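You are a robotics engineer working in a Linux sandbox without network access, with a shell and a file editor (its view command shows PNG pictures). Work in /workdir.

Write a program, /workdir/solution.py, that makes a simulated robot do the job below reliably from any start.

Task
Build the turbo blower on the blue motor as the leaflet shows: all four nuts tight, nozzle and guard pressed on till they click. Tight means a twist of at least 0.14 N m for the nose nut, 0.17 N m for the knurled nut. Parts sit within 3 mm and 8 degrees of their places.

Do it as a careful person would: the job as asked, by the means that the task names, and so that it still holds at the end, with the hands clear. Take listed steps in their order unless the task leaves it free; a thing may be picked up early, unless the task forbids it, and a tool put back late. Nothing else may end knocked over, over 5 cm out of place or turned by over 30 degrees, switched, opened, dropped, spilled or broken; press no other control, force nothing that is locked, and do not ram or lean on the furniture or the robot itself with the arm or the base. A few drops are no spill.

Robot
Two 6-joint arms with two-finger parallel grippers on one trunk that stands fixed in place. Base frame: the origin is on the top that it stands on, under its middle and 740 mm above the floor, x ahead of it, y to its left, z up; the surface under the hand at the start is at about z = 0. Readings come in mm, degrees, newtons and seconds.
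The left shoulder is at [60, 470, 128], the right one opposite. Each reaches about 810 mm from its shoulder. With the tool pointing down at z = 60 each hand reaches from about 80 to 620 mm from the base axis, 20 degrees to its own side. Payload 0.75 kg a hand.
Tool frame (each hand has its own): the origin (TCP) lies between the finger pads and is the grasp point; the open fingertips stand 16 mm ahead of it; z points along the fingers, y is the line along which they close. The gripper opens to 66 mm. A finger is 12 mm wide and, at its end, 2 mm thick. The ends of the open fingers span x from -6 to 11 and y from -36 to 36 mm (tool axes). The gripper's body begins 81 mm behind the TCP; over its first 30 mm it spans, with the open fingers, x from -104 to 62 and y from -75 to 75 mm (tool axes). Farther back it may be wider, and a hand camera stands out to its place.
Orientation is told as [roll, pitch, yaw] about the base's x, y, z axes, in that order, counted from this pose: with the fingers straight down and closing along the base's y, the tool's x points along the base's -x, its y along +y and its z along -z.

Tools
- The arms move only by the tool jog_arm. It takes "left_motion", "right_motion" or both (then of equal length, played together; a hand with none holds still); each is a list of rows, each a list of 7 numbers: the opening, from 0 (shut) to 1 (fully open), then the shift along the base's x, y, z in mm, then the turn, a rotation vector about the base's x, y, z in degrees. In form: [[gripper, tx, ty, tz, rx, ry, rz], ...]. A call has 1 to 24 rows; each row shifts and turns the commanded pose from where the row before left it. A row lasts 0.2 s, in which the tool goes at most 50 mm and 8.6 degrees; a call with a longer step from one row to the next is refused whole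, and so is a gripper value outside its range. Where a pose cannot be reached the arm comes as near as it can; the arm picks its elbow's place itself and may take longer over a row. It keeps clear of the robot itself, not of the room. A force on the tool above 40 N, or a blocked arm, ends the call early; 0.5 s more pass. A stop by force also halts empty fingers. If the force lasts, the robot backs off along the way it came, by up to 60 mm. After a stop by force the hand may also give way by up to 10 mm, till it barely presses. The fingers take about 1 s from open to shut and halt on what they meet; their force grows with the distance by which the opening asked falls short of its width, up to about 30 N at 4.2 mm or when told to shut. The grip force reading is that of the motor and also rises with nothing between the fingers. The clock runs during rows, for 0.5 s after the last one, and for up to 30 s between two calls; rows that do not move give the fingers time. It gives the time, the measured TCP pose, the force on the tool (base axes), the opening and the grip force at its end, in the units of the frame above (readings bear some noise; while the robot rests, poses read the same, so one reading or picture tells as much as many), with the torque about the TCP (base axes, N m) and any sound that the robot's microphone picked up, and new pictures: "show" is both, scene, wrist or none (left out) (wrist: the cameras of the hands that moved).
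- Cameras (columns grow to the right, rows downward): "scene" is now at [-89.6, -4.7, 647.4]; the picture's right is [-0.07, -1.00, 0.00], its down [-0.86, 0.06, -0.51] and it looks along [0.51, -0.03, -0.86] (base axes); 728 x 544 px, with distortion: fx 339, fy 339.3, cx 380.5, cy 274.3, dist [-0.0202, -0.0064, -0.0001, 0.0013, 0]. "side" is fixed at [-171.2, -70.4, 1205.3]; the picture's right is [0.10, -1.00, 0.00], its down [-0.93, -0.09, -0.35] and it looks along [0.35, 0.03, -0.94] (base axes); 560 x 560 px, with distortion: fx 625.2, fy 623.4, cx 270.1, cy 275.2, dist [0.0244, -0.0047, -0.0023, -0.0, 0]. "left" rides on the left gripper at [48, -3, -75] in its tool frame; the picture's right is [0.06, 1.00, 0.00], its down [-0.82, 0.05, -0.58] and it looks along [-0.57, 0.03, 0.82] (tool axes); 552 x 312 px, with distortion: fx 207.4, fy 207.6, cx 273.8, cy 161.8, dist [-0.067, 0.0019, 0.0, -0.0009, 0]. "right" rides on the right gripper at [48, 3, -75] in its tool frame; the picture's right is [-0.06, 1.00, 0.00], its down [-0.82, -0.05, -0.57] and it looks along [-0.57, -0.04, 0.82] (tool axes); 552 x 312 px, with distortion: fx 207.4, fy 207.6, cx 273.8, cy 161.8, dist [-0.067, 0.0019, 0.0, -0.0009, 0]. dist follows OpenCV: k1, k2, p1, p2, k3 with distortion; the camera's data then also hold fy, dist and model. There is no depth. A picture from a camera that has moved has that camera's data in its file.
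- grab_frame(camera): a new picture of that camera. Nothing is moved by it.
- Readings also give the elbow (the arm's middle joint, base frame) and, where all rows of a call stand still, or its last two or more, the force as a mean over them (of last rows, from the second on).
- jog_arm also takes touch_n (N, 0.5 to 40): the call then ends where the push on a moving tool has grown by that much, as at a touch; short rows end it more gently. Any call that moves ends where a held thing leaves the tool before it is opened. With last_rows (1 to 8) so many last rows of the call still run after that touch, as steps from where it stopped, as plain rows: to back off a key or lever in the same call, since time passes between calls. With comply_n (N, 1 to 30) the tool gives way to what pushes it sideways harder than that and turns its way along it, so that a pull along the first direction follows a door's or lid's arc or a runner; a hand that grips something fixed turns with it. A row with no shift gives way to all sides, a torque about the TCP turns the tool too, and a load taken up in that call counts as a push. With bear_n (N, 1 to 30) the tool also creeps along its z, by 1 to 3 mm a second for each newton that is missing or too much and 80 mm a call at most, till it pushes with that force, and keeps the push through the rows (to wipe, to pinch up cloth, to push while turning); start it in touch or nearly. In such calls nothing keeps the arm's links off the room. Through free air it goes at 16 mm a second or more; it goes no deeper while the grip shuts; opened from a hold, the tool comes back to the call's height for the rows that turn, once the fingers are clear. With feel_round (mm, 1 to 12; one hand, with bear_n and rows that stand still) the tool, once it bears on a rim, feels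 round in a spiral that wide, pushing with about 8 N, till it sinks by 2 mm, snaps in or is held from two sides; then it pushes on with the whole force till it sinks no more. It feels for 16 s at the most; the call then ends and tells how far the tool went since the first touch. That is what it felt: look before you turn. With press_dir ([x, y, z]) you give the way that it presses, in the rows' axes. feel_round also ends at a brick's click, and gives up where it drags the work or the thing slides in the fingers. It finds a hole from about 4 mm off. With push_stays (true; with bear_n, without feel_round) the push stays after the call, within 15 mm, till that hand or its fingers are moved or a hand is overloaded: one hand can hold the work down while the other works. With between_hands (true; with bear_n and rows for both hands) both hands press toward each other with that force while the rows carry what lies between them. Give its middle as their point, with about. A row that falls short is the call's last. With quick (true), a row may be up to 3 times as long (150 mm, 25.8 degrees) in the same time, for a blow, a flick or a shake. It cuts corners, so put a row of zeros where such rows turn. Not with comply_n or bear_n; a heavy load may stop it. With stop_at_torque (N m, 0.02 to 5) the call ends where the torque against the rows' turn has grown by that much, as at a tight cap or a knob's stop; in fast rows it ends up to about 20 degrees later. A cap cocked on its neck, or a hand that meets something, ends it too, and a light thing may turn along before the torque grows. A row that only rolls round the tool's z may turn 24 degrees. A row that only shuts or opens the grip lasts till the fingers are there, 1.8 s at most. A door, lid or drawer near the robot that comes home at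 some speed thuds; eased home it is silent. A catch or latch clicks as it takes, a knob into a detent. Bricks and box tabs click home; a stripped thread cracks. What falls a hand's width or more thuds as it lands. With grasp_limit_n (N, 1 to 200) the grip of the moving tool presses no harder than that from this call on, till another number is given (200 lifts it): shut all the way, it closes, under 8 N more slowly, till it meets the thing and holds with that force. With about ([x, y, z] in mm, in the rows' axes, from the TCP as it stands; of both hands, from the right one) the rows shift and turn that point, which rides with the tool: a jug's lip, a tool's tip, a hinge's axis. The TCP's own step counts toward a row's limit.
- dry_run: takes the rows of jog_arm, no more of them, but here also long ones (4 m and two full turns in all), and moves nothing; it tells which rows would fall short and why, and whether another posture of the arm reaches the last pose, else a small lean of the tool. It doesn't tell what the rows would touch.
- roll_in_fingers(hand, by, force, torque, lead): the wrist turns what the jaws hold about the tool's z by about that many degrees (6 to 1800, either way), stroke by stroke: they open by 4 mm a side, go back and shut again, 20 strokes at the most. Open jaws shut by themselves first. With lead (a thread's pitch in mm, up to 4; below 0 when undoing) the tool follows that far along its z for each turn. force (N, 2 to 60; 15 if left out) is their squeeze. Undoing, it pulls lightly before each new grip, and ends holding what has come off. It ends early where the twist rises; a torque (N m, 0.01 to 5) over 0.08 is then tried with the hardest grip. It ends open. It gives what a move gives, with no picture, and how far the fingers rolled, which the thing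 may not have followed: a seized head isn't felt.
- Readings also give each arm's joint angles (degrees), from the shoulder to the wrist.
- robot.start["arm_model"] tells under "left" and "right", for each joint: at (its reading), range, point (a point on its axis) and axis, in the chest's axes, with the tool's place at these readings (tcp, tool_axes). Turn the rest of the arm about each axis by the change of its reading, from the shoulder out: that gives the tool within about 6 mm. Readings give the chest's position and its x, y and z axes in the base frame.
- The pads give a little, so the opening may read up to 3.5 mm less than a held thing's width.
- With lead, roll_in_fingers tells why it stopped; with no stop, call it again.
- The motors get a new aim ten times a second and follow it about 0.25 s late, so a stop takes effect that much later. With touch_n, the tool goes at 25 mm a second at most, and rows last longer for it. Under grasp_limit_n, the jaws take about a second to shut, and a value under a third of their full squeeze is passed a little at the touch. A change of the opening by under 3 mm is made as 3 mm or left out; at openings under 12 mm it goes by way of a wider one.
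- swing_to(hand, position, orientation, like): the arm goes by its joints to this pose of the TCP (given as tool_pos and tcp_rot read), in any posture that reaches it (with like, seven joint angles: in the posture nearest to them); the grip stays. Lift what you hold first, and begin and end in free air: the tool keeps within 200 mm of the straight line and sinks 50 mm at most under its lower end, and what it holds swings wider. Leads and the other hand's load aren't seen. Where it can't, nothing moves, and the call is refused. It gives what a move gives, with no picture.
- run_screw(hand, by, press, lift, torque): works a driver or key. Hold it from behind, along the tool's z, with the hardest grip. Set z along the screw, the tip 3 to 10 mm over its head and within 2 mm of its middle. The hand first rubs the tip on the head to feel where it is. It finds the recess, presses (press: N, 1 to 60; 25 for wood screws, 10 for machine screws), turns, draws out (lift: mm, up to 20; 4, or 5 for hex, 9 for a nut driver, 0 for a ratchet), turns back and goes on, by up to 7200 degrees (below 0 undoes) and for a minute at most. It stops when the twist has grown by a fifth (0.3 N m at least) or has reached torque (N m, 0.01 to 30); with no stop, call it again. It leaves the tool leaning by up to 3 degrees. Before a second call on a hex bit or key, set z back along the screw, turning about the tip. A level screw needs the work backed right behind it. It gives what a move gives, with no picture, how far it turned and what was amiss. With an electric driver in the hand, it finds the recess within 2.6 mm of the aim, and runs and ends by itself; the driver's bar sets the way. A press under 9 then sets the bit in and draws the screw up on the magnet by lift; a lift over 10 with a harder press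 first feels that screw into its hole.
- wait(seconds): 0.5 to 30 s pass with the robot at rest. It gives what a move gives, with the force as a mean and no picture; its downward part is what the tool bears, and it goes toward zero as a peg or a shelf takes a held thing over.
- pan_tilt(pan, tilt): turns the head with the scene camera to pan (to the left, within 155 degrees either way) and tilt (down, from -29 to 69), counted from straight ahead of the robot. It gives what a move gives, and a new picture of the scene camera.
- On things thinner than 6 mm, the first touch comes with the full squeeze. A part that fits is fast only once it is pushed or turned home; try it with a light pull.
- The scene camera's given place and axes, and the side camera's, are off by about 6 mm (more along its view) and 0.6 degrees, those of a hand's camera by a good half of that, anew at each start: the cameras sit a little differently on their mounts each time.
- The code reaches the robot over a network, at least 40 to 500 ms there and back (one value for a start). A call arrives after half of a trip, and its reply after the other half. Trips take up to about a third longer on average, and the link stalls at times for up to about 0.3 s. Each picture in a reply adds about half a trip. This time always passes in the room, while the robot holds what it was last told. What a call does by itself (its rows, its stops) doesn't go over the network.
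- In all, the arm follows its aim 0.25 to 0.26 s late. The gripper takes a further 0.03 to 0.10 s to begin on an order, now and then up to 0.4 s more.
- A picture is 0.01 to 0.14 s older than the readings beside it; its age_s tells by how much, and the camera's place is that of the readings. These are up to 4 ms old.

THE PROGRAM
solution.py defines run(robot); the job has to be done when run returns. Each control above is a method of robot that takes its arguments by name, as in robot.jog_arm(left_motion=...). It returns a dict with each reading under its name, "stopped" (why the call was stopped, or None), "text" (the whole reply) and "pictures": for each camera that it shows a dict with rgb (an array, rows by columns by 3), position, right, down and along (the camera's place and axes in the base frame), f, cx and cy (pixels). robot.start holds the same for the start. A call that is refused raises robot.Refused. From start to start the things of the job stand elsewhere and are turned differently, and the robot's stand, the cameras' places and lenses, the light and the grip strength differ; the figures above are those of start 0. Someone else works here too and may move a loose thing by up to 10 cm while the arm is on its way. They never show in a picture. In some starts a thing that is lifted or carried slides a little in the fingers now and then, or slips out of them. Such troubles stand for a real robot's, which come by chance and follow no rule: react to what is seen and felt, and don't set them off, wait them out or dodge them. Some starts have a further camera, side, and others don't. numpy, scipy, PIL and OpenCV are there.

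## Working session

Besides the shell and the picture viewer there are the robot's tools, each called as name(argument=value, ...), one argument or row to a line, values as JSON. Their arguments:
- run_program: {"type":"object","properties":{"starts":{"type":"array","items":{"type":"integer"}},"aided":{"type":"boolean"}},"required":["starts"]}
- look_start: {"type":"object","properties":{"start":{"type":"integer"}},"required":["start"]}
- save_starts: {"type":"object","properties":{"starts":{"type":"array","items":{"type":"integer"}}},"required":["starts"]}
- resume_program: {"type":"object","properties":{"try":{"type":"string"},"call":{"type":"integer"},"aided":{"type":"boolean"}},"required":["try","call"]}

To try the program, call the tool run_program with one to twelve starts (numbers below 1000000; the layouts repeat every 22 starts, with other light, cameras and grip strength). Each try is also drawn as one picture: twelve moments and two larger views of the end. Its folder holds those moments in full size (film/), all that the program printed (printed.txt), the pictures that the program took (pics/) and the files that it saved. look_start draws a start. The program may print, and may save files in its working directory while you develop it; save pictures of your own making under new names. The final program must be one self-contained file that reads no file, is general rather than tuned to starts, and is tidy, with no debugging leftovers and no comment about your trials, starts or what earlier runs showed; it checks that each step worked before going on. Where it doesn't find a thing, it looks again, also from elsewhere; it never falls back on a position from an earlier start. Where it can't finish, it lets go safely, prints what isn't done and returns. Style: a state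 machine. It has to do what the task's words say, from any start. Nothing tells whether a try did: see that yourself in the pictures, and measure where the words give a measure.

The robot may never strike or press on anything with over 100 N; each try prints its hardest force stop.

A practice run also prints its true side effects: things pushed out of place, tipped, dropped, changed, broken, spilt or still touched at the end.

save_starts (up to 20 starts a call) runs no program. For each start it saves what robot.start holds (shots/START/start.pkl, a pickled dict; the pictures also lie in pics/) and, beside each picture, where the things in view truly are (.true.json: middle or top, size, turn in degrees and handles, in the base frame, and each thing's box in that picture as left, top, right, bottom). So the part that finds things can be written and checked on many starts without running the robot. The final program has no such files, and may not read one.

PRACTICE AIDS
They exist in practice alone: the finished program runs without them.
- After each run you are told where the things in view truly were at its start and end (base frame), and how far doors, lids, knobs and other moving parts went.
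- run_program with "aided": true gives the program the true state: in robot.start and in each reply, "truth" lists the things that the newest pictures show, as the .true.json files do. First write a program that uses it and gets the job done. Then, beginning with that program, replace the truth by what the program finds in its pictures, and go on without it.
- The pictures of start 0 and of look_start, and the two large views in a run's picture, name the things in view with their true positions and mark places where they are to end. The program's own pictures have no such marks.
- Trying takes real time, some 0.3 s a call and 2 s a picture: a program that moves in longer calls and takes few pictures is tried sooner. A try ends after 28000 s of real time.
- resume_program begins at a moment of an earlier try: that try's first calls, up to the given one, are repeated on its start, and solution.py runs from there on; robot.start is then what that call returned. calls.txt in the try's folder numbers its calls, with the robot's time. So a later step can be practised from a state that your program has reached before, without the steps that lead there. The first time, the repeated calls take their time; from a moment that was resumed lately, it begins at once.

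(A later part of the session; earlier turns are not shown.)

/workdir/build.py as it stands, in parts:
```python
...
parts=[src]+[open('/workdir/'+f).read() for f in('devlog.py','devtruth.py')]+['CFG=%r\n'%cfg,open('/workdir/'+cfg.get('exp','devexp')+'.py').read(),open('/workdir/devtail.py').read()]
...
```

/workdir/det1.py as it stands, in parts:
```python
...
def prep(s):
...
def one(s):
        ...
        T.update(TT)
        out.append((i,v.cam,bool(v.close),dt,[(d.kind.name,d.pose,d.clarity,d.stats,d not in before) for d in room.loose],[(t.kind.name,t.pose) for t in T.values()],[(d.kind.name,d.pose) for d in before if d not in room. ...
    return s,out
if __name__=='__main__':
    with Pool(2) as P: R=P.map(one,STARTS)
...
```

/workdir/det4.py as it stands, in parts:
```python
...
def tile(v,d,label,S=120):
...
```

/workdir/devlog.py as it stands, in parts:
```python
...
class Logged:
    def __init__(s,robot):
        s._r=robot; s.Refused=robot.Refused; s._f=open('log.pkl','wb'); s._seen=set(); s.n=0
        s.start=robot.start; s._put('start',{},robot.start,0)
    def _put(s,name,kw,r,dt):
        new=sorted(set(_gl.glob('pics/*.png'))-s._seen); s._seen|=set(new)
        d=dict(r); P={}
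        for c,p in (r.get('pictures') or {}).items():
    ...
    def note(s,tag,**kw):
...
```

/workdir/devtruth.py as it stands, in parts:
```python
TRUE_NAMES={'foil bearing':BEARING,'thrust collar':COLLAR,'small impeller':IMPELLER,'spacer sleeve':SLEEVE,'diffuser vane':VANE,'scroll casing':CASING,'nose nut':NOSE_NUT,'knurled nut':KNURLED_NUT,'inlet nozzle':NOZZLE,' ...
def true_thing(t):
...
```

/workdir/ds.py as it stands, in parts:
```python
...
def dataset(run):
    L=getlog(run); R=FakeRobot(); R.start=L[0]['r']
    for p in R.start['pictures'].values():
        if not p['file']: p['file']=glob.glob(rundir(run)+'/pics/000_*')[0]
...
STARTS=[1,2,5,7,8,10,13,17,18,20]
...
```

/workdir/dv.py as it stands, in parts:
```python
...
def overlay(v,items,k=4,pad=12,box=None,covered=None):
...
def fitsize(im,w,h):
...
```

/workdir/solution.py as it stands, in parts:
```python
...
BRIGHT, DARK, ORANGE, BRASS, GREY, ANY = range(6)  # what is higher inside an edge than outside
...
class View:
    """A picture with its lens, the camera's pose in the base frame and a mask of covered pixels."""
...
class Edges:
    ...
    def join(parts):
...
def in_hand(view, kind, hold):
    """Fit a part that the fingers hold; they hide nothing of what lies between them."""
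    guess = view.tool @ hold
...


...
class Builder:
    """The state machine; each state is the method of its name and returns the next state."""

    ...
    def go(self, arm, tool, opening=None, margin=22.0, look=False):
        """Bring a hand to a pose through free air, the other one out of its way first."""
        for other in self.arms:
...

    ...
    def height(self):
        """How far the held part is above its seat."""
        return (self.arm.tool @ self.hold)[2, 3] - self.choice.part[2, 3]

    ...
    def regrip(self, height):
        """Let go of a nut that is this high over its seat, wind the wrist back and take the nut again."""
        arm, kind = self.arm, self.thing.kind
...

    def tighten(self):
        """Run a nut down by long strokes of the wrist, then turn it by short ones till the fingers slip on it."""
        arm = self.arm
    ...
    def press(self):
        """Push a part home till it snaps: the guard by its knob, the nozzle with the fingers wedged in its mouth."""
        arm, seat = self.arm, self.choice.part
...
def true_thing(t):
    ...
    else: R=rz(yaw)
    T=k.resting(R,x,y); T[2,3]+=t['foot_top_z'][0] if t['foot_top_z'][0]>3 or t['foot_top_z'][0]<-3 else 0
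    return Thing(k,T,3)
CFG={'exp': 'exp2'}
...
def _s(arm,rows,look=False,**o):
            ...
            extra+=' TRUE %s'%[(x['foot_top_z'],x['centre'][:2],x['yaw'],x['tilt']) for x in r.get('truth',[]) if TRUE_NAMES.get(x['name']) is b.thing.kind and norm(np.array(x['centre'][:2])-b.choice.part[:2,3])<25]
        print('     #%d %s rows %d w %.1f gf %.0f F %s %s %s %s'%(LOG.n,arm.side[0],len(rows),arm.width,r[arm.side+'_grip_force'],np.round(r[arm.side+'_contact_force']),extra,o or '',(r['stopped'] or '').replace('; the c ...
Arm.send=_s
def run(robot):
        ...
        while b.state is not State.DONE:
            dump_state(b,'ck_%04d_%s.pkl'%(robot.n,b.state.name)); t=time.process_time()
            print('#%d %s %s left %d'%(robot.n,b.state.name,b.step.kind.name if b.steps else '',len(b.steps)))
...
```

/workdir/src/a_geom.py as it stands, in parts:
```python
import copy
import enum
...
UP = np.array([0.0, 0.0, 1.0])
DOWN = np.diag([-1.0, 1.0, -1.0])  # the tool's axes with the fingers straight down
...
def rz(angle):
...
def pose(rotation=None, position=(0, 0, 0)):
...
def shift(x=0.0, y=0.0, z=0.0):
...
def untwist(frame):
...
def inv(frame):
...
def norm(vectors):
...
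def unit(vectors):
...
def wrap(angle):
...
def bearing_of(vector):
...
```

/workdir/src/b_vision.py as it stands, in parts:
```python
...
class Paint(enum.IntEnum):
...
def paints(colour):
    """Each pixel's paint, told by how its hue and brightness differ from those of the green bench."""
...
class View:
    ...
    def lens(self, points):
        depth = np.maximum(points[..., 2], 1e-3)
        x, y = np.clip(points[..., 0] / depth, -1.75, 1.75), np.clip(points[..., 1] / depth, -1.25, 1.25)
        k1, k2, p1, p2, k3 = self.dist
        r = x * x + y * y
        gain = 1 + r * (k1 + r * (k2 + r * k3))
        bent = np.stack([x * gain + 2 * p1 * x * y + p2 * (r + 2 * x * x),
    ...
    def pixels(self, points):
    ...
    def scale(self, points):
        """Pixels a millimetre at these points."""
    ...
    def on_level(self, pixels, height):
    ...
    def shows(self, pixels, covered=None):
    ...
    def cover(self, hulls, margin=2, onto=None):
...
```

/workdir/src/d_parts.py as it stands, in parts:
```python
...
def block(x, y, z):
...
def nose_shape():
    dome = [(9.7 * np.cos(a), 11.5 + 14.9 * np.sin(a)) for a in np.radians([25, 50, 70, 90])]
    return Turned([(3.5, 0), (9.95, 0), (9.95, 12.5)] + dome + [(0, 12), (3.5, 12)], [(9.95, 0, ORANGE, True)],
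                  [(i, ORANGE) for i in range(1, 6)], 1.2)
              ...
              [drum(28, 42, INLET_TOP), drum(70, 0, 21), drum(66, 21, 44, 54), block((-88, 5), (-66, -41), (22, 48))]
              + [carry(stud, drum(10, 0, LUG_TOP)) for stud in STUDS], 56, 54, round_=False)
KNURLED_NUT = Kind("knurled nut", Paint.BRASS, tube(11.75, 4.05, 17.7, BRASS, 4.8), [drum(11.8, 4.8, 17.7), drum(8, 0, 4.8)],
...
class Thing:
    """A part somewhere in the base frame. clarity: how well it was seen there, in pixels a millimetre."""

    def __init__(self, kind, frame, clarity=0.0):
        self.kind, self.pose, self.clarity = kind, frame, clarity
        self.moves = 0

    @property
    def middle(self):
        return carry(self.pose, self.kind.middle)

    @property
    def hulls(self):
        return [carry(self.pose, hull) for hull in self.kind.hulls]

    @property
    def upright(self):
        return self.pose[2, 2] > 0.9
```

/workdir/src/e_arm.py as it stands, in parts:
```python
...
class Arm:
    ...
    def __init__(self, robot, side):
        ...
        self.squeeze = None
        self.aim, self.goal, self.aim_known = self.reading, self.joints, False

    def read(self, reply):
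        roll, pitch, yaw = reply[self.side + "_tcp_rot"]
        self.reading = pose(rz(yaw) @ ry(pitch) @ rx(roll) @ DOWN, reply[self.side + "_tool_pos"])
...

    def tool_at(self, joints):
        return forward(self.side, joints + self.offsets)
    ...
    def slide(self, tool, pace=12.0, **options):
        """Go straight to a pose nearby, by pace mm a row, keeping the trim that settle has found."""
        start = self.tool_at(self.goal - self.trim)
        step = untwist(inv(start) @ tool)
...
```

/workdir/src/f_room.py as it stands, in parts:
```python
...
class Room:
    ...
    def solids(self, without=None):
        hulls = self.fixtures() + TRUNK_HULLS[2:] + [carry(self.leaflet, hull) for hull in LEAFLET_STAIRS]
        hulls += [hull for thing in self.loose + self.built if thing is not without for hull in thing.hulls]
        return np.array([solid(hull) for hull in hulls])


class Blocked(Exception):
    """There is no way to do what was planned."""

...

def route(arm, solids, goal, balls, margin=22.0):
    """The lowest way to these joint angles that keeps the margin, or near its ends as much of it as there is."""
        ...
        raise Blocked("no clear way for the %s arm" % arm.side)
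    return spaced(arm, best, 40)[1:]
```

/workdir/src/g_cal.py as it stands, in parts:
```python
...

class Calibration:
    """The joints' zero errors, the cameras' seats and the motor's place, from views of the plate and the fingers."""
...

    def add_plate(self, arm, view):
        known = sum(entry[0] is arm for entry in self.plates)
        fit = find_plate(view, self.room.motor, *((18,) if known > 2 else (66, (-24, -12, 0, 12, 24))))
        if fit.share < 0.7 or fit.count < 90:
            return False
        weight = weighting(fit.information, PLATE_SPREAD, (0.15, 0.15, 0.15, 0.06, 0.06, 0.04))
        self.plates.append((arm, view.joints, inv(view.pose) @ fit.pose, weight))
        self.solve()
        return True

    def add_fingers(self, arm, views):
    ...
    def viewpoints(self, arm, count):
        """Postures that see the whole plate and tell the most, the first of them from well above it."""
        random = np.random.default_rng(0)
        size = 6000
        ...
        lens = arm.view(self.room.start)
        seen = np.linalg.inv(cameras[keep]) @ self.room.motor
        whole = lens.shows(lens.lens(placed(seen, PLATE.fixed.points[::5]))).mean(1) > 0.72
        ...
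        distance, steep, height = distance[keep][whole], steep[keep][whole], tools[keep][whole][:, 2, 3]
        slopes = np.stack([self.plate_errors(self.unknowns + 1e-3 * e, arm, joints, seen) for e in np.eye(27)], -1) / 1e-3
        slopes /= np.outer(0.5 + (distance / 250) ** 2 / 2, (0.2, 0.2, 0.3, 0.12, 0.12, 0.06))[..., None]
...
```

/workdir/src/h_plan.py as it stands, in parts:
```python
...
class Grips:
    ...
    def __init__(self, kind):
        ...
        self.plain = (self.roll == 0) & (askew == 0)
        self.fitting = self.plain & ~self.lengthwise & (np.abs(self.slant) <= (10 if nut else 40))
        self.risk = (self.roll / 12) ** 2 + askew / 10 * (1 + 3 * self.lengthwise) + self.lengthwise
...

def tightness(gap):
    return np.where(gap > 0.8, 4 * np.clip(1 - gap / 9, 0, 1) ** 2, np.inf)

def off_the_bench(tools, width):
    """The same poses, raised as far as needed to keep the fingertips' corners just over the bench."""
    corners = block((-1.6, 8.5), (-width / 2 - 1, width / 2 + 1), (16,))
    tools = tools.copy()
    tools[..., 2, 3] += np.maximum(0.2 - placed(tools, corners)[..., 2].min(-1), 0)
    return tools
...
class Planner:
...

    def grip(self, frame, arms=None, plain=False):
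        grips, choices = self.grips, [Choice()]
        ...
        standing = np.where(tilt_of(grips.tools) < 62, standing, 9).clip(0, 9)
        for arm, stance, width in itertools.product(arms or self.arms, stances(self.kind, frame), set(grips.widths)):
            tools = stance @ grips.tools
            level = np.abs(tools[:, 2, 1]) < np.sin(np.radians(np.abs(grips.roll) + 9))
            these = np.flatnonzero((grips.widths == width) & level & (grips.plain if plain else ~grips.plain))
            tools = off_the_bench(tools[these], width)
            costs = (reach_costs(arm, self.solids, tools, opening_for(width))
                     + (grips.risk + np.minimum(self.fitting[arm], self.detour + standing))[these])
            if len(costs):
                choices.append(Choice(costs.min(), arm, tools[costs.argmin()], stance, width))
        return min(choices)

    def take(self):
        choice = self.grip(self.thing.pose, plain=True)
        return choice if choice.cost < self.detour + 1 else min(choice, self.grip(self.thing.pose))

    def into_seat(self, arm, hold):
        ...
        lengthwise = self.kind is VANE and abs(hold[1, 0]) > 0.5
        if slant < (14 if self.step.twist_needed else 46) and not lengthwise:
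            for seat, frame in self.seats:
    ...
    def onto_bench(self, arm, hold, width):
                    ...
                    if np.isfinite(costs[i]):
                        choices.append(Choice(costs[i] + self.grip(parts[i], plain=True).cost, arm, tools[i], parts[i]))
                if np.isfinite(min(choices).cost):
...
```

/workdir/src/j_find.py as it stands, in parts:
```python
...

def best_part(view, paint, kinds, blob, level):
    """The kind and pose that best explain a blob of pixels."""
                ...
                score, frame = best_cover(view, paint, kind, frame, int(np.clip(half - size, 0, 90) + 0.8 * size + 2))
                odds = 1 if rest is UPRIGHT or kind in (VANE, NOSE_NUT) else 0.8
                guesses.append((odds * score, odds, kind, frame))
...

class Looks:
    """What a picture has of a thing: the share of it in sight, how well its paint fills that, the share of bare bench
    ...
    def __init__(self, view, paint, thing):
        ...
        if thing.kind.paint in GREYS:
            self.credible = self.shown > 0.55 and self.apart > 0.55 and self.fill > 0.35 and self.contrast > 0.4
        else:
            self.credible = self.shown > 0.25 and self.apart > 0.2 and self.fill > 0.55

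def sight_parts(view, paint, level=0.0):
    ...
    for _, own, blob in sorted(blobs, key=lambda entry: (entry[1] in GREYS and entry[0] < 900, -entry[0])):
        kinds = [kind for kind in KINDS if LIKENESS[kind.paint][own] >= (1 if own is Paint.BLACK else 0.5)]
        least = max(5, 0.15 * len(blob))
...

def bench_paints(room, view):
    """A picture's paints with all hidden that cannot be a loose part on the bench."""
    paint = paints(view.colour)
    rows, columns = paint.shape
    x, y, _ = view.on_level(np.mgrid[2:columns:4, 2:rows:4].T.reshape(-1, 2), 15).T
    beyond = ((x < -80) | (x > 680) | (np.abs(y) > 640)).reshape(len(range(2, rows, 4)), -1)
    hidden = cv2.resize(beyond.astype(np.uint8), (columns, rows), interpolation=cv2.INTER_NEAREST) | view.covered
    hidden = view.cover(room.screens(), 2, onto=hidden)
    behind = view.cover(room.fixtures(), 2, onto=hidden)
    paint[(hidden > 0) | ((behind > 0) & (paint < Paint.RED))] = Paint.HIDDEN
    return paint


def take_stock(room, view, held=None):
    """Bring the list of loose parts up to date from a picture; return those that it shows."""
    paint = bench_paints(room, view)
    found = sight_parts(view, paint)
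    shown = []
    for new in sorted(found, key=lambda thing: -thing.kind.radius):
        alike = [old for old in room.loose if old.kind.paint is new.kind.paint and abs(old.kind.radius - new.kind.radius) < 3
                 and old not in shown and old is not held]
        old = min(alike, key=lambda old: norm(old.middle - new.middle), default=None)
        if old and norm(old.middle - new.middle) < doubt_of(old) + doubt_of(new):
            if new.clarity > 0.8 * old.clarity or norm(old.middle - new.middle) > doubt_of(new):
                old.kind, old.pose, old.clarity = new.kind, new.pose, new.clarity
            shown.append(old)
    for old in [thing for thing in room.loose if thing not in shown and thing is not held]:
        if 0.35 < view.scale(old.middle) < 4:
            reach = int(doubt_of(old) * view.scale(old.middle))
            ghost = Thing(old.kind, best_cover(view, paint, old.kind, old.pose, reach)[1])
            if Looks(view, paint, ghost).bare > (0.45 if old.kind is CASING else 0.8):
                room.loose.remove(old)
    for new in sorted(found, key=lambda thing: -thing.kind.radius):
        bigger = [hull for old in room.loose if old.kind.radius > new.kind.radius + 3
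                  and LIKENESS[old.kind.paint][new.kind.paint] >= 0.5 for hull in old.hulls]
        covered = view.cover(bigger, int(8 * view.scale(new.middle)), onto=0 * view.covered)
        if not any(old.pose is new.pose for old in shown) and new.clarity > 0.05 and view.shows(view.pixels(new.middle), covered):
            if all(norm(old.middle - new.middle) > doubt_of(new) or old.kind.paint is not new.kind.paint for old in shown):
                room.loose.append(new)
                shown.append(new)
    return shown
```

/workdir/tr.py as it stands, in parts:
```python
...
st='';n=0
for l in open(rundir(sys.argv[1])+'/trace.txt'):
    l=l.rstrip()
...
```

View /workdir/v/a.png

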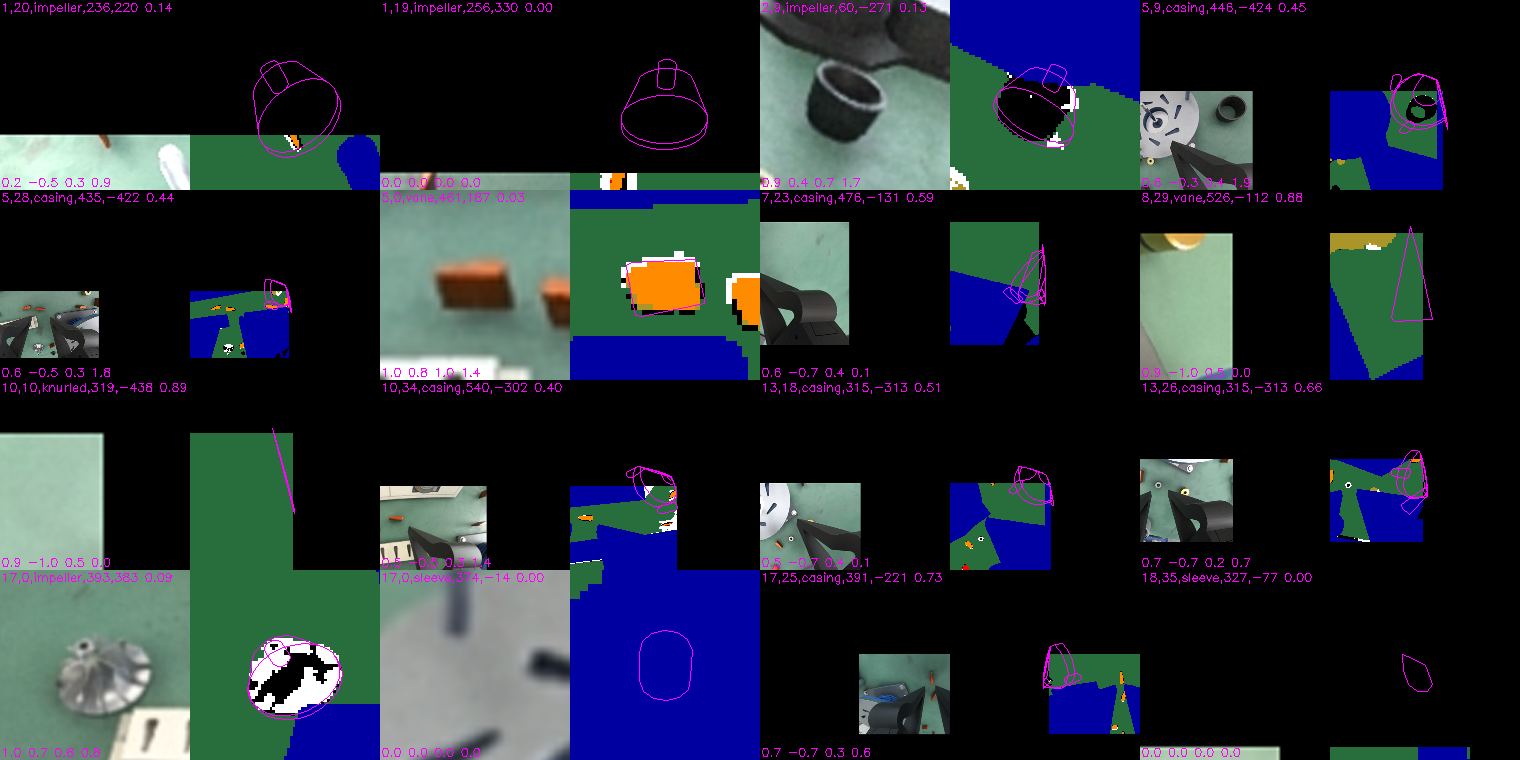

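```bash
cd /workdir && python - <<'EOF'
p='/workdir/src/b_vision.py'; s=open(p).read()
s=s.replace("x, y = np.clip(points[..., 0] / depth, -1.75, 1.75), np.clip(points[..., 1] / depth, -1.25, 1.25)","x, y = np.clip(points[..., 0] / depth, -6, 6), np.clip(points[..., 1] / depth, -6, 6)")
s=s.replace("        r = x * x + y * y\n","        r = np.minimum(x * x + y * y, 4.3)\n")
open(p,'w').write(s)
p='/workdir/src/j_find.py'; s=open(p).read()
s=s.replace("kinds = [kind for kind in KINDS if LIKENESS[kind.paint][own] >= (1 if own is Paint.BLACK else 0.5)]","kinds = [kind for kind in KINDS if LIKENESS[kind.paint][own] >= 0.5 or {own, kind.paint} == set(GREYS)]")
s=s.replace("if 0.35 < view.scale(old.middle) < 4:","if 0.35 < view.scale(old.middle) < 4 and view.shows(view.pixels(old.middle)):")
s=s.replace("odds = 1 if rest is UPRIGHT or kind in (VANE, NOSE_NUT) else 0.8","odds = 1 if rest is UPRIGHT or kind is NOSE_NUT else 0.93 if kind is VANE else 0.7")
s=s.replace("((x < -80) | (x > 680)","((x < -72) | (x > 680)")
s=s.replace("self.contrast > 0.4\n","self.contrast > 0.4\n            self.credible &= np.mean(piece[mask > 0.5] >= Paint.RED) < 0.15\n")
open(p,'w').write(s)
EOF
python det1.py && python det2.py | sed "s/np.True_/U/g;s/np.False_/L/g;s/np.float64//g;s/'//g;s/, / /g" && python det4.py
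```

```text
1 0 miss (vane 428 5) | false | wrong
1 20 miss | false (impeller 236 220) (sleeve 112 209) (sleeve 149 182) (impeller 256 330) | wrong
1 34 miss (casing 285 -271) | false (casing 371 -247) (impeller 236 220) (sleeve 149 182) (impeller 256 330) (impeller 387 338) | wrong
2 0 miss | false | wrong
2 20 miss | false (sleeve 47 -229) (sleeve 324 -193) | wrong
2 36 miss | false (sleeve 47 -229) (sleeve 324 -193) | wrong
5 0 miss (vane 420 -6) (vane 430 -75) (nut 467 -16) | false | wrong (vane 383 420 U (0.4)) (bearing 231 53 U (0.4))
5 20 miss (vane 434 139) (vane 420 -6) | false (vane 448 155) | wrong (vane 387 417 U (0.3))
5 34 miss | false (vane 448 163) | wrong
7 0 miss (vane 483 131) (vane 372 198) (nut 461 66) | false | wrong (bearing 46 -79 U (0.5)) (bearing 223 131 U (0.3))
7 20 miss | false | wrong
7 33 miss | false | wrong
8 0 miss | false | wrong (nut 435 34 U (0.2))
8 20 miss (casing 579 -222) | false (casing 588 -249) | wrong
8 36 miss | false | wrong
10 0 miss (vane 431 -85) | false | wrong
10 20 miss | false (sleeve 438 -283) (sleeve 281 128) | wrong (bearing 403 -509 U (0.6))
10 36 miss | false (sleeve 438 -283) (sleeve 281 128) (vane -100 -269) | wrong
13 0 miss (nut 430 -75) | false | wrong
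13 20 miss | false (sleeve 440 390) | wrong
13 36 miss | false (sleeve 440 390) | wrong
17 0 miss (collar 361 53) (sleeve 374 -14) | false | wrong
17 20 miss | false | wrong
17 36 miss | false | wrong
18 0 miss | false | wrong
18 20 miss | false | wrong (bearing 167 -356 U (0.7)) (bearing 405 -346 U (0.5))
18 35 miss | false (vane -86 -83) (bearing 177 -315) | wrong (sleeve 325 -76 L (1.4))
20 0 miss (vane 466 106) | false | wrong
20 20 miss | false | wrong
20 33 miss (casing 448 -182) | false (casing 460 -127) (sleeve 371 -230) | wrong
time 0.41095539000278564 1.2821845269999999
14 Counter({spacer sleeve: 8 impeller: 3 diffuser vane: 2 foil bearing: 1})
```

```bash
cd /workdir && python - <<'EOF'
p='/workdir/src/j_find.py'; s=open(p).read()
a=s.index('def best_part'); b=s.index('class Looks')
s=s[:a]+'''def covers(view, paint, kind, rest, pixel, reach, level):
    """A part that rests in one way near a pixel, at all its turns: scores and poses, the best first."""
    spot = view.on_level(pixel, level + carry(kind.resting(rest), kind.middle)[2])[0]
    yaws = range(0, 360, 360 if kind.round and rest is UPRIGHT else 15)
    odds = 1 if rest is UPRIGHT or kind is NOSE_NUT else 0.95 if kind is VANE else 0.7
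    guesses = [best_cover(view, paint, kind, shift(z=level) @ kind.resting(rz(yaw) @ rest, *spot[:2]), reach) for yaw in yaws]
    guesses = [best_cover(view, paint, kind, frame, 4) for _, frame in sorted(guesses, key=lambda guess: -guess[0])[:6]]
    return sorted([(odds * score, frame) for score, frame in guesses], key=lambda guess: -guess[0])


def best_part(view, paint, kinds, blob, level):
    """The part that best explains a blob of pixels."""
    centre, half = blob.mean(0), np.ptp(blob, axis=0).max() / 2
    best, most = None, 0
    for kind, rest in [(kind, rest) for kind in kinds for rest in kind.rests]:
        size = kind.radius * view.scale(view.on_level(centre, level + kind.height / 2)[0])
        if 0.06 * size ** 2 < len(blob) < 25 * size ** 2 and size < 260:
            reach = int(np.clip(half - size, 0, 90) + 0.8 * size + 2)
            score, frame = covers(view, paint, kind, rest, centre, reach, level)[0]
            if score > most:
                best, most = Thing(kind, frame, level), score
    return best


'''+s[b:]
open(p,'w').write(s)
p='/workdir/src/d_parts.py'; s=open(p).read()
s=s.replace('''    """A part somewhere in the base frame. clarity: how well it was seen there, in pixels a millimetre."""

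    def __init__(self, kind, frame, clarity=0.0):
        self.kind, self.pose, self.clarity = kind, frame, clarity
        self.moves = 0
''','''    """A part somewhere in the base frame, resting on a level. clarity: how well it was seen, in pixels a millimetre."""

    def __init__(self, kind, frame, level=0.0):
        self.kind, self.pose, self.level = kind, frame, level
        self.clarity, self.moves, self.failed_grips = 0.0, 0, []
''')
open(p,'w').write(s)
EOF
cat > src/k_look.py <<'EOF'
# ---------------------------------------------------------------- a close look at one part

def sharpen(view, kind, frame, doubt, covered=None):
    """Fit a part that rests on a level, within so many mm of a guess."""
    turning = not kind.round or frame[2, 2] < 0.9
    middle = shift(*carry(frame, kind.middle))
    starts = []
    for yaw in (-12, -6, 0, 6, 12) if turning else (0,):
        turned = middle @ pose(rz(yaw)) @ inv(middle) @ frame
        edges = kind.shape.edges(carry(inv(turned), view.pose[:3, 3]))
        frames = shifted(turned, grid_of(doubt, 1.0))
        scores = edge_scores(view, edges[::len(edges.points) // 70 + 1], frames, covered)
        starts.append((scores.max(), frames[scores.argmax()]))
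    start = max(starts, key=lambda entry: entry[0])[1]
    spread = spread_about(shift(*carry(start, kind.middle)), start, (2, 2, 0.8, 0.3, 0.3, 6 if turning else 0.01))
    return fit_shape(view, kind.shape, start, spread, (4, 3, 2, 1.5, 1.5), covered)


def examine(view, paint, thing, covered):
    """Of all that a thing may be, and all the ways it may lie, the kind and the fit that a close picture bears out best."""
    pixel, reach = view.pixels(thing.middle), int(doubt_of(thing) * view.scale(thing.middle))
    guesses = []
    for kind in (BEARING, KNURLED_NUT) if thing.kind.paint is Paint.BRASS else (thing.kind,):
        for rest in kind.rests:
            ranked = covers(view, paint, kind, rest, pixel, reach, thing.level)
            score, frame = ranked[0]
            guesses.append((score, kind, frame))
            if kind is VANE:
                middle = shift(*carry(frame, kind.middle))
                other = middle @ pose(rz(180)) @ inv(middle) @ frame
                guesses.append((best_cover(view, paint, kind, other, 6)[0], kind, other))
            if kind is CASING:
                guesses.append((best_cover(view, paint, kind, thing.pose, reach)[0] * 1.05, kind,
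                                best_cover(view, paint, kind, thing.pose, reach)[1]))
    most = max(max(score for score, _, _ in guesses), 1)
    fits = [(score / most, kind, sharpen(view, kind, frame, 3, covered)) for score, kind, frame in guesses]
    thing.debug = fits
    return max(fits, key=lambda entry: entry[0] + entry[2].share)[1:]


def in_hand(view, kind, hold):
    """Fit a part that the fingers hold; they hide nothing of what lies between them."""
    guess = view.tool @ hold
    between = view.cover([carry(guess, kind.hulls[0])], 3, onto=0 * view.covered)
    spread = spread_about(view.tool @ shift(3, 0, 14), guess, (1, 0.5, 0.4, 0.7, 0.7, 2))
    return fit_shape(view, kind.shape, guess, spread, (6, 5, 4, 3, 2, 1.5, 1.5), view.covered & ~between)
EOF
cat > det6.py <<'EOF'
from det1 import *
K={k.name:k for k in KINDS}
def one(s):
    V,room=prep(s); out=[]; take_stock(room,V[0])
    for i,v in enumerate(V):
        if not v.close: continue
        take_stock(room,v); k=K[v.close['kind']]; t=Thing(k,v.close['pose'])
        for x in v.truth:
            if TRUE_NAMES.get(x['name']) is k and norm(true_thing(x).middle-t.middle)<120 and k not in(VANE,KNURLED_NUT): t=true_thing(x)
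        c=[o for o in room.loose if o.kind.paint is k.paint and norm(o.middle-t.middle)<25]
        if not c: out.append((s,i,k.name,None)); continue
        o=min(c,key=lambda o:norm(o.middle-t.middle)); cov=v.cover(room.screens(),2)
        kind,fit=examine(v,v.paint,o,cov); d=Thing(kind,fit.pose)
        ax=lambda th:th.pose[:,2] if k is NOSE_NUT else th.pose[:,0]
        sc=sorted([a+f.share for a,_,f in o.debug])[::-1]
        out.append((s,i,k.name,dict(kind=kind is k,up=d.upright==t.upright,e=(d.middle-t.middle),yaw=wrap(bearing_of(ax(d))-bearing_of(ax(t))) if k in(VANE,CASING,NOSE_NUT) else 0,share=fit.share,count=fit.count,seen=fit.seen,margin=sc[0]-sc[1] if len(sc)>1 else 1,im=fitsize(overlay(v,[(kind.shape,fit.pose)]),150,150))))
    return out
if __name__=='__main__':
    with Pool(2) as P: R=sum(P.map(one,STARTS),[])
    tiles=[]
    for k in KINDS:
        A=[r[3] for r in R if r[2]==k.name and r[3]]
        if A: print(k.name,len(A),'share',np.percentile([a['share'] for a in A],(0,10,50)).round(2).tolist(),'margin',np.percentile([a['margin'] for a in A],(0,10,50)).round(2).tolist())
    for s,i,n,a in R:
        if a is None: print(s,i,n,'not in map'); continue
        if not a['kind'] or not a['up'] or abs(a['yaw'])>6 or a['share']<.6 or a['margin']<.08:
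            print(s,i,n,{k:np.round(v,2).tolist() for k,v in a.items() if k!='im'}); cv2.putText(a['im'],'%d/%d'%(s,i),(1,11),0,.4,(255,255,0),1); tiles.append(a['im'])
    save('a',grid(tiles,10))
EOF
python det6.py | sed "s/'//g"
```

```text
foil bearing 10 share [0.47, 0.47, 0.61] margin [0.18, 0.27, 0.41]
thrust collar 9 share [0.68, 0.75, 0.81] margin [1.0, 1.0, 1.0]
diffuser vane 63 share [0.56, 0.66, 0.81] margin [0.19, 0.35, 0.54]
impeller 10 share [0.76, 0.81, 0.87] margin [1.0, 1.0, 1.0]
spacer sleeve 8 share [0.0, 0.45, 0.82] margin [0.51, 0.54, 0.61]
nose nut 8 share [0.88, 0.89, 0.94] margin [0.24, 0.46, 0.62]
scroll casing 9 share [0.59, 0.83, 0.9] margin [0.04, 0.04, 0.05]
knurled nut 29 share [0.8, 0.82, 0.88] margin [0.5, 0.61, 0.8]Traceback (most recent call last):
  File "/workdir/det6.py", line 27, in <module>
    print(s,i,n,{k:np.round(v,2).tolist() for k,v in a.items() if k!='im'}); cv2.putText(a['im'],'%d/%d'%(s,i),(1,11),0,.4,(255,255,0),1); tiles.append(a['im'])
                   ~~~~~~~~^^^^^
    return _wrapfunc(a, 'round', decimals=decimals, out=out)
    return _wrapit(obj, method, *args, **kwds)
    result = getattr(arr, method)(*args, **kwds)
numpy._core._exceptions._UFuncOutputCastingError: Cannot cast ufunc 'multiply' output from dtype('float64') to dtype('bool') with casting rule 'same_kind'
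```

```bash
cd /workdir && sed -i "s/np.round(v,2).tolist() for k,v in a.items()/np.round(v*1.,2).tolist() for k,v in a.items()/; s/a\['margin'\]<.08:/(a['margin']<.08 and 'cas' not in n):/" det6.py && python det6.py | tail -n +9 | sed "s/'//g"
```

```text
1 31 foil bearing {kind: 1.0, up: 1.0, e: [1.17, 1.71, -1.32], yaw: 0.0, share: 0.47, count: 43.0, seen: 1.0, margin: 0.39}
2 29 diffuser vane {kind: 1.0, up: 1.0, e: [1.48, 0.63, -0.12], yaw: 3.55, share: 0.56, count: 25.0, seen: 1.0, margin: 0.34}
8 23 nose nut not in map
8 34 diffuser vane {kind: 1.0, up: 1.0, e: [5.63, -7.99, -0.16], yaw: -1.82, share: 0.59, count: 44.0, seen: 1.0, margin: 0.37}
10 25 foil bearing {kind: 1.0, up: 1.0, e: [-6.74, -2.6, -0.48], yaw: 0.0, share: 0.56, count: 56.0, seen: 1.0, margin: 0.34}
13 22 scroll casing {kind: 1.0, up: 1.0, e: [-5.41, -0.25, -0.14], yaw: -9.94, share: 0.59, count: 213.0, seen: 0.88, margin: 0.05}
13 23 diffuser vane {kind: 1.0, up: 1.0, e: [-6.1, -0.13, -0.67], yaw: 0.32, share: 0.57, count: 37.0, seen: 1.0, margin: 0.54}
13 31 foil bearing {kind: 1.0, up: 1.0, e: [-7.51, 0.09, -1.65], yaw: 0.0, share: 0.47, count: 64.0, seen: 1.0, margin: 0.18}
17 28 spacer sleeve {kind: 1.0, up: 0.0, e: [-13.51, -15.52, 0.7], yaw: 0.0, share: 0.0, count: 0.0, seen: 0.0, margin: 5.090000152587891}
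17 35 foil bearing {kind: 1.0, up: 1.0, e: [-2.43, -2.11, -0.83], yaw: 0.0, share: 0.58, count: 75.0, seen: 1.0, margin: 0.47}
18 26 spacer sleeve not in map
18 27 nose nut {kind: 1.0, up: 1.0, e: [13.86, 2.06, 0.53], yaw: 179.25, share: 0.95, count: 56.0, seen: 1.0, margin: 0.61}
20 23 scroll casing not in map
```

View /workdir/v/a.png

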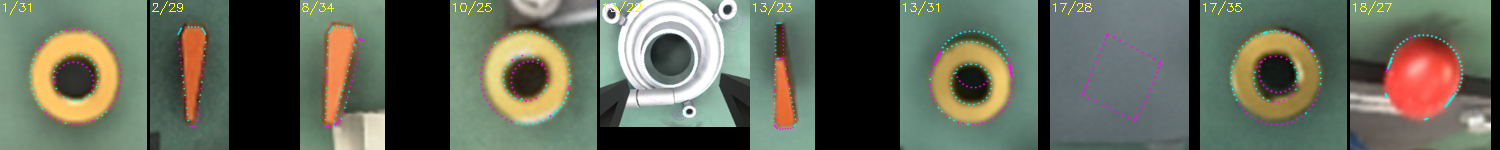

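```bash
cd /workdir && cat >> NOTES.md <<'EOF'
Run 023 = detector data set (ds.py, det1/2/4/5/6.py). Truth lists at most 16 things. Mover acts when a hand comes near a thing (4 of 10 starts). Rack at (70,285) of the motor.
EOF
python - <<'EOF'
def sub(p,*pairs):
    s=open('/workdir/src/'+p).read()
    for a,b in pairs:
        assert a in s,(p,a)
        s=s.replace(a,b)
    open('/workdir/src/'+p,'w').write(s)
sub('d_parts.py',("[(9.95, 0, ORANGE, True)],","[(9.95, 0, ORANGE, True), (3.5, 0, DARK)],"))
sub('e_arm.py',("""        self.aim, self.goal, self.aim_known = self.reading, self.joints, False

    def read""","""        self.aim, self.goal, self.aim_known = self.reading, self.joints, False
        self.first_view = self.view(robot.start)

    def read"""),
("""    def tool_at(self, joints):""",'''    @property
    def aimed(self):
        """The pose that the arm was last sent to."""
        return self.tool_at(self.goal - self.trim)

    @property
    def hulls(self):
        elbow, wrist, tool = chain(self.side, self.joints + self.offsets)
        cube = block(*[(-42, 42)] * 3)
        hand = carry(tool, np.concatenate([block((-20, 20), (-50, 50), (20,)), block((-115, 65), (-82, 82), (-70, -135))]))
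        return [np.concatenate(ends) for ends in ((cube + SHOULDERS[self.side], cube + elbow), (cube + elbow, cube + wrist),
                                                  (cube + wrist, hand))]

    def tool_at(self, joints):'''),
("start = self.tool_at(self.goal - self.trim)","start = self.aimed"))
sub('f_room.py',("""        return np.array([solid(hull) for hull in hulls])
""","""        return np.array([solid(hull) for hull in hulls])

    def all_hulls(self, without=None):
        return [hull for thing in self.loose + self.built if thing is not without for hull in thing.hulls]
"""),("""        hulls += [hull for thing in self.loose + self.built if thing is not without for hull in thing.hulls]
""","""        hulls += self.all_hulls(without)
        if without and without.level:
            hulls[len(ROBOT_HULLS)] -= 7 * UP  # the fingers' ends may come close to the plate for a part that lies on it
"""),("def route(arm, solids, goal, balls, margin=22.0):","def route(arm, solids, goal, balls, margin, pace):"),("spaced(arm, best, 40)","spaced(arm, best, pace)"),
("""class Blocked""",'''def sight_gaps(solids, points, eyes):
    """How widely the lines of sight from points to eyes pass the solids."""
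    ways = eyes - points
    lengths = np.minimum(np.array([12, 26, 42, 60, 80, 105, 135]), norm(ways)[..., None])
    return distances(solids, points[..., None, :] + unit(ways)[..., None, :] * lengths[..., None]).min((-1, -2))


class Blocked'''))
s=open('/workdir/src/g_cal.py').read()
a=s.index("        random = np.random.default_rng(0)"); b=s.index("        seen = np.linalg.inv(cameras[keep])"); c=s.index("        slopes = np.stack(")
s=s[:a]+'''        tools = looking_at(arm, self.room.solids(), np.tile(self.room.motor[:3, 3], (6000, 1)), (170, 380), 0.5, 45)
        seen = np.linalg.inv(tools @ arm.mount) @ self.room.motor
        eyes = np.linalg.inv(seen)[:, :3, 3]
        lens = arm.first_view
        keep = (lens.shows(lens.lens(placed(seen, PLATE.fixed.points[::5]))).mean(1) > 0.72) & (unit(eyes)[:, 2] > 0.7)
        keep &= tools[:, 1, 3] * np.sign(SHOULDERS[arm.side][1]) > -150
        joints, seen, height = arm.solve(tools[keep]), seen[keep], tools[keep, 2, 3]
        distance, steep = norm(eyes[keep]), unit(eyes[keep])[:, 2]
'''+s[c:]
s=s.replace('''class Calibration:''','''def looking_at(arm, solids, targets, reaches, strain, room):
    """Easy poses of the tool, with so much room round the hand, in each of which its camera has a target in sight."""
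    random, size = np.random.default_rng(0), len(targets)
    yaw, pitch, roll = random.uniform((-150, -50, -35), (150, 65, 35), (size, 3)).T
    tools = np.tile(np.eye(4), (size, 1, 1))
    tools[:, :3, :3] = about(2, yaw) @ about(1, pitch) @ about(0, roll) @ DOWN
    sight = np.c_[random.uniform((-0.7, -0.45), (0.7, -0.2), (size, 2)), np.ones(size)]
    spot = carry(arm.mount, unit(sight) * random.uniform(*reaches, (size, 1)))
    tools[:, :3, 3] = targets - np.einsum("nij,nj->ni", tools[:, :3, :3], spot)
    tools = tools[arm.strain(tools) < strain]
    return tools[gaps(solids, tools, hand_balls(FULL_OPENING)) > room]


class Calibration:''')
s=s.replace('''    def add_plate(self, arm, view):
        known = sum(entry[0] is arm for entry in self.plates)
        fit = find_plate(view, self.room.motor, *((18,) if known > 2 else (66, (-24, -12, 0, 12, 24))))
        if fit.share < 0.7 or fit.count < 90:
            return False
        weight = weighting(fit.information, PLATE_SPREAD, (0.15, 0.15, 0.15, 0.06, 0.06, 0.04))
        self.plates.append((arm, view.joints, inv(view.pose) @ fit.pose, weight))
        self.solve()
        return True
''','''    def count(self, arm):
        return sum(entry[0] is arm for entry in self.plates)

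    def add_plate(self, arm, view):
        fit = find_plate(view, self.room.motor, *((18,) if self.count(arm) > 2 else (66, (-24, -12, 0, 12, 24))))
        if fit.share > 0.7 and fit.count > 90:
            weight = weighting(fit.information, PLATE_SPREAD, (0.15, 0.15, 0.15, 0.06, 0.06, 0.04))
            self.plates.append((arm, view.joints, inv(view.pose) @ fit.pose, weight))
            self.solve()
''')
open('/workdir/src/g_cal.py','w').write(s)
sub('h_plan.py',('''def off_the_bench(tools, width):
    """The same poses, raised as far as needed to keep the fingertips' corners just over the bench."""''','''def kept_above(tools, width, level):
    """The same poses, raised as far as needed to keep the fingertips' corners just over a level."""'''),
("np.maximum(0.2 - placed","np.maximum(level + 0.2 - placed"),
("""            tools = off_the_bench(tools[these], width)
            costs = (reach_costs(arm, self.solids, tools, opening_for(width))
                     + (grips.risk + np.minimum(self.fitting[arm], self.detour + standing))[these])
            if len(costs):
                choices.append(Choice(costs.min(), arm, tools[costs.argmin()], stance, width))
        return min(choices)
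""",'''            tools = kept_above(tools[these], width, level)
            costs = (reach_costs(arm, self.solids, tools, opening_for(width))
                     + (grips.risk + np.minimum(self.fitting[arm], self.detour + standing))[these])
            tools, costs = tools[np.isfinite(costs)], costs[np.isfinite(costs)]
            if len(costs):
                costs += self.drawbacks(arm, tools, carry(stance, self.kind.middle))
                choices.append(Choice(costs.min(), arm, tools[costs.argmin()], stance, width))
        return min(choices)

    def drawbacks(self, arm, tools, middle):
        """For each grip: that the part is out of sight on the way in, that the hand is elsewhere, that it has failed."""
        outside = tools @ shift(z=-BACK_OFF)
        unseen = sight_gaps(self.solids, middle, (outside @ arm.mount)[:, :3, 3]) < min(self.kind.radius / 2, 6)
        elsewhere = np.minimum(remoteness(outside, arm.aimed) / 60, 0.7)
        failed = sum(remoteness(tools, tool) < 25 for tool in self.thing.failed_grips)
        return 2.5 * unseen + elsewhere + 1.5 * failed
'''),
("def grip(self, frame, arms=None, plain=False):","def grip(self, frame, level, plain):"),
("itertools.product(arms or self.arms,","itertools.product(self.arms,"),
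("            level = np.abs(tools[:, 2, 1])","            even = np.abs(tools[:, 2, 1])"),("== width) & level & (","== width) & even & ("),
("self.grip(self.thing.pose, plain=True)","self.grip(self.thing.pose, self.thing.level, True)"),
("self.grip(self.thing.pose))","self.grip(self.thing.pose, self.thing.level, False))"),
("self.grip(parts[i], plain=True)","self.grip(parts[i], 0, True)"),
('''def tightness(gap):''','''def remoteness(tools, other):
    """How far poses are from another, a degree counting as a millimetre."""
    cosine = ((tools[..., :3, :3] * other[:3, :3]).sum((-1, -2)) - 1) / 2
    return norm(tools[..., :3, 3] - other[:3, 3]) + np.degrees(np.arccos(np.clip(cosine, -1, 1)))


def tightness(gap):'''),
("slant < (14 if self.step.twist_needed else 46)","slant < (14 if self.step.twist_needed or self.step.clicks else 46)"),
("(np.abs(self.slant) <= (10 if nut else 40))","(np.abs(self.slant) <= (10 if nut or kind in (NOZZLE, GUARD) else 40))"))
sub('d_parts.py',("for stud in STUDS], 56, 54, round_=False)","for stud in STUDS], 56, 49, round_=False)"))
s=open('/workdir/src/j_find.py').read()
a=s.index('def bench_paints')
s=s[:a]+'''def bench_paints(room, view):
    """A picture's paints with all hidden that cannot be a loose part on the bench."""
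    paint = paints(view.colour)
    rows, columns = paint.shape
    x, y, _ = view.on_level(np.mgrid[2:columns:4, 2:rows:4].T.reshape(-1, 2), 15).T
    beyond = ((x < -72) | (x > 680) | (np.abs(y) > 640)).reshape(len(range(2, rows, 4)), -1)
    hidden = cv2.resize(beyond.astype(np.uint8), (columns, rows), interpolation=cv2.INTER_NEAREST) | view.covered
    hidden = view.cover(room.screens(), 2, onto=hidden)
    behind = view.cover(room.fixtures(), 2, onto=hidden)
    paint[(hidden > 0) | ((behind > 0) & (paint < Paint.RED))] = Paint.HIDDEN
    return paint


def plate_paints(room, view):
    """The same for the motor's plate, whose grey counts as the ground."""
    paint = paints(view.colour)
    paint[paint < Paint.RED] = Paint.BENCH
    over = view.cover([carry(room.motor, drum(PLATE_RADIUS - 2, 0, 12))], 0, onto=0 * view.covered)
    paint[(over == 0) | (view.cover([hull for thing in room.built for hull in thing.hulls], 4) > 0)] = Paint.HIDDEN
    return paint


def level_paints(room, view, level):
    return plate_paints(room, view) if level else bench_paints(room, view)


def furnish(room, view):
    """Find the leaflet and the rack in a picture from the head."""
    paint = paints(view.colour)
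    paint[view.cover(ROBOT_HULLS + [carry(room.motor, hull) for hull in MOTOR_HULLS + SPIKE_HULLS], 1) > 0] = Paint.HIDDEN
    leaflet_score, strip = find_white(view, paint, 420, 30, True)
    room.leaflet = strip @ shift(-12)
    paint[view.cover([carry(room.leaflet, LEAFLET_HULL)], 2) > 0] = Paint.HIDDEN
    rack_score, room.rack = find_white(view, paint, 250, 50, False)
    return min(leaflet_score, rack_score) > 0.55


def renew(view, paint, old, new):
    """Take over a new sighting of a known part, but keep the way it lies unless the picture speaks against that."""
    score, frame = best_cover(view, paint, old.kind, old.pose, int((doubt_of(old) + doubt_of(new)) * view.scale(old.middle)))
    same = new.kind is old.kind and score > 0.97 * best_cover(view, paint, new.kind, new.pose, 1)[0]
    old.kind, old.pose, old.clarity = new.kind, frame if same else new.pose, new.clarity


def vanished(view, paint, thing):
    scale = view.scale(thing.middle)
    if not (0.35 < scale < 4 and view.shows(view.pixels(thing.middle))):
        return False
    ghost = Thing(thing.kind, best_cover(view, paint, thing.kind, thing.pose, int(doubt_of(thing) * scale))[1])
    return Looks(view, paint, ghost).bare > (0.35 if thing.kind is CASING else 0.8)


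def take_stock(room, view, level=0.0):
    """Bring the list of the loose parts on a level up to date from a picture; return its paints."""
    paint = level_paints(room, view, level)
    unmatched, fresh = [thing for thing in room.loose if thing.level == level], []
    for new in sorted(sight_parts(view, paint, level), key=lambda thing: -thing.kind.radius):
        alike = [old for old in unmatched if old.kind.paint is new.kind.paint and abs(old.kind.radius - new.kind.radius) < 3]
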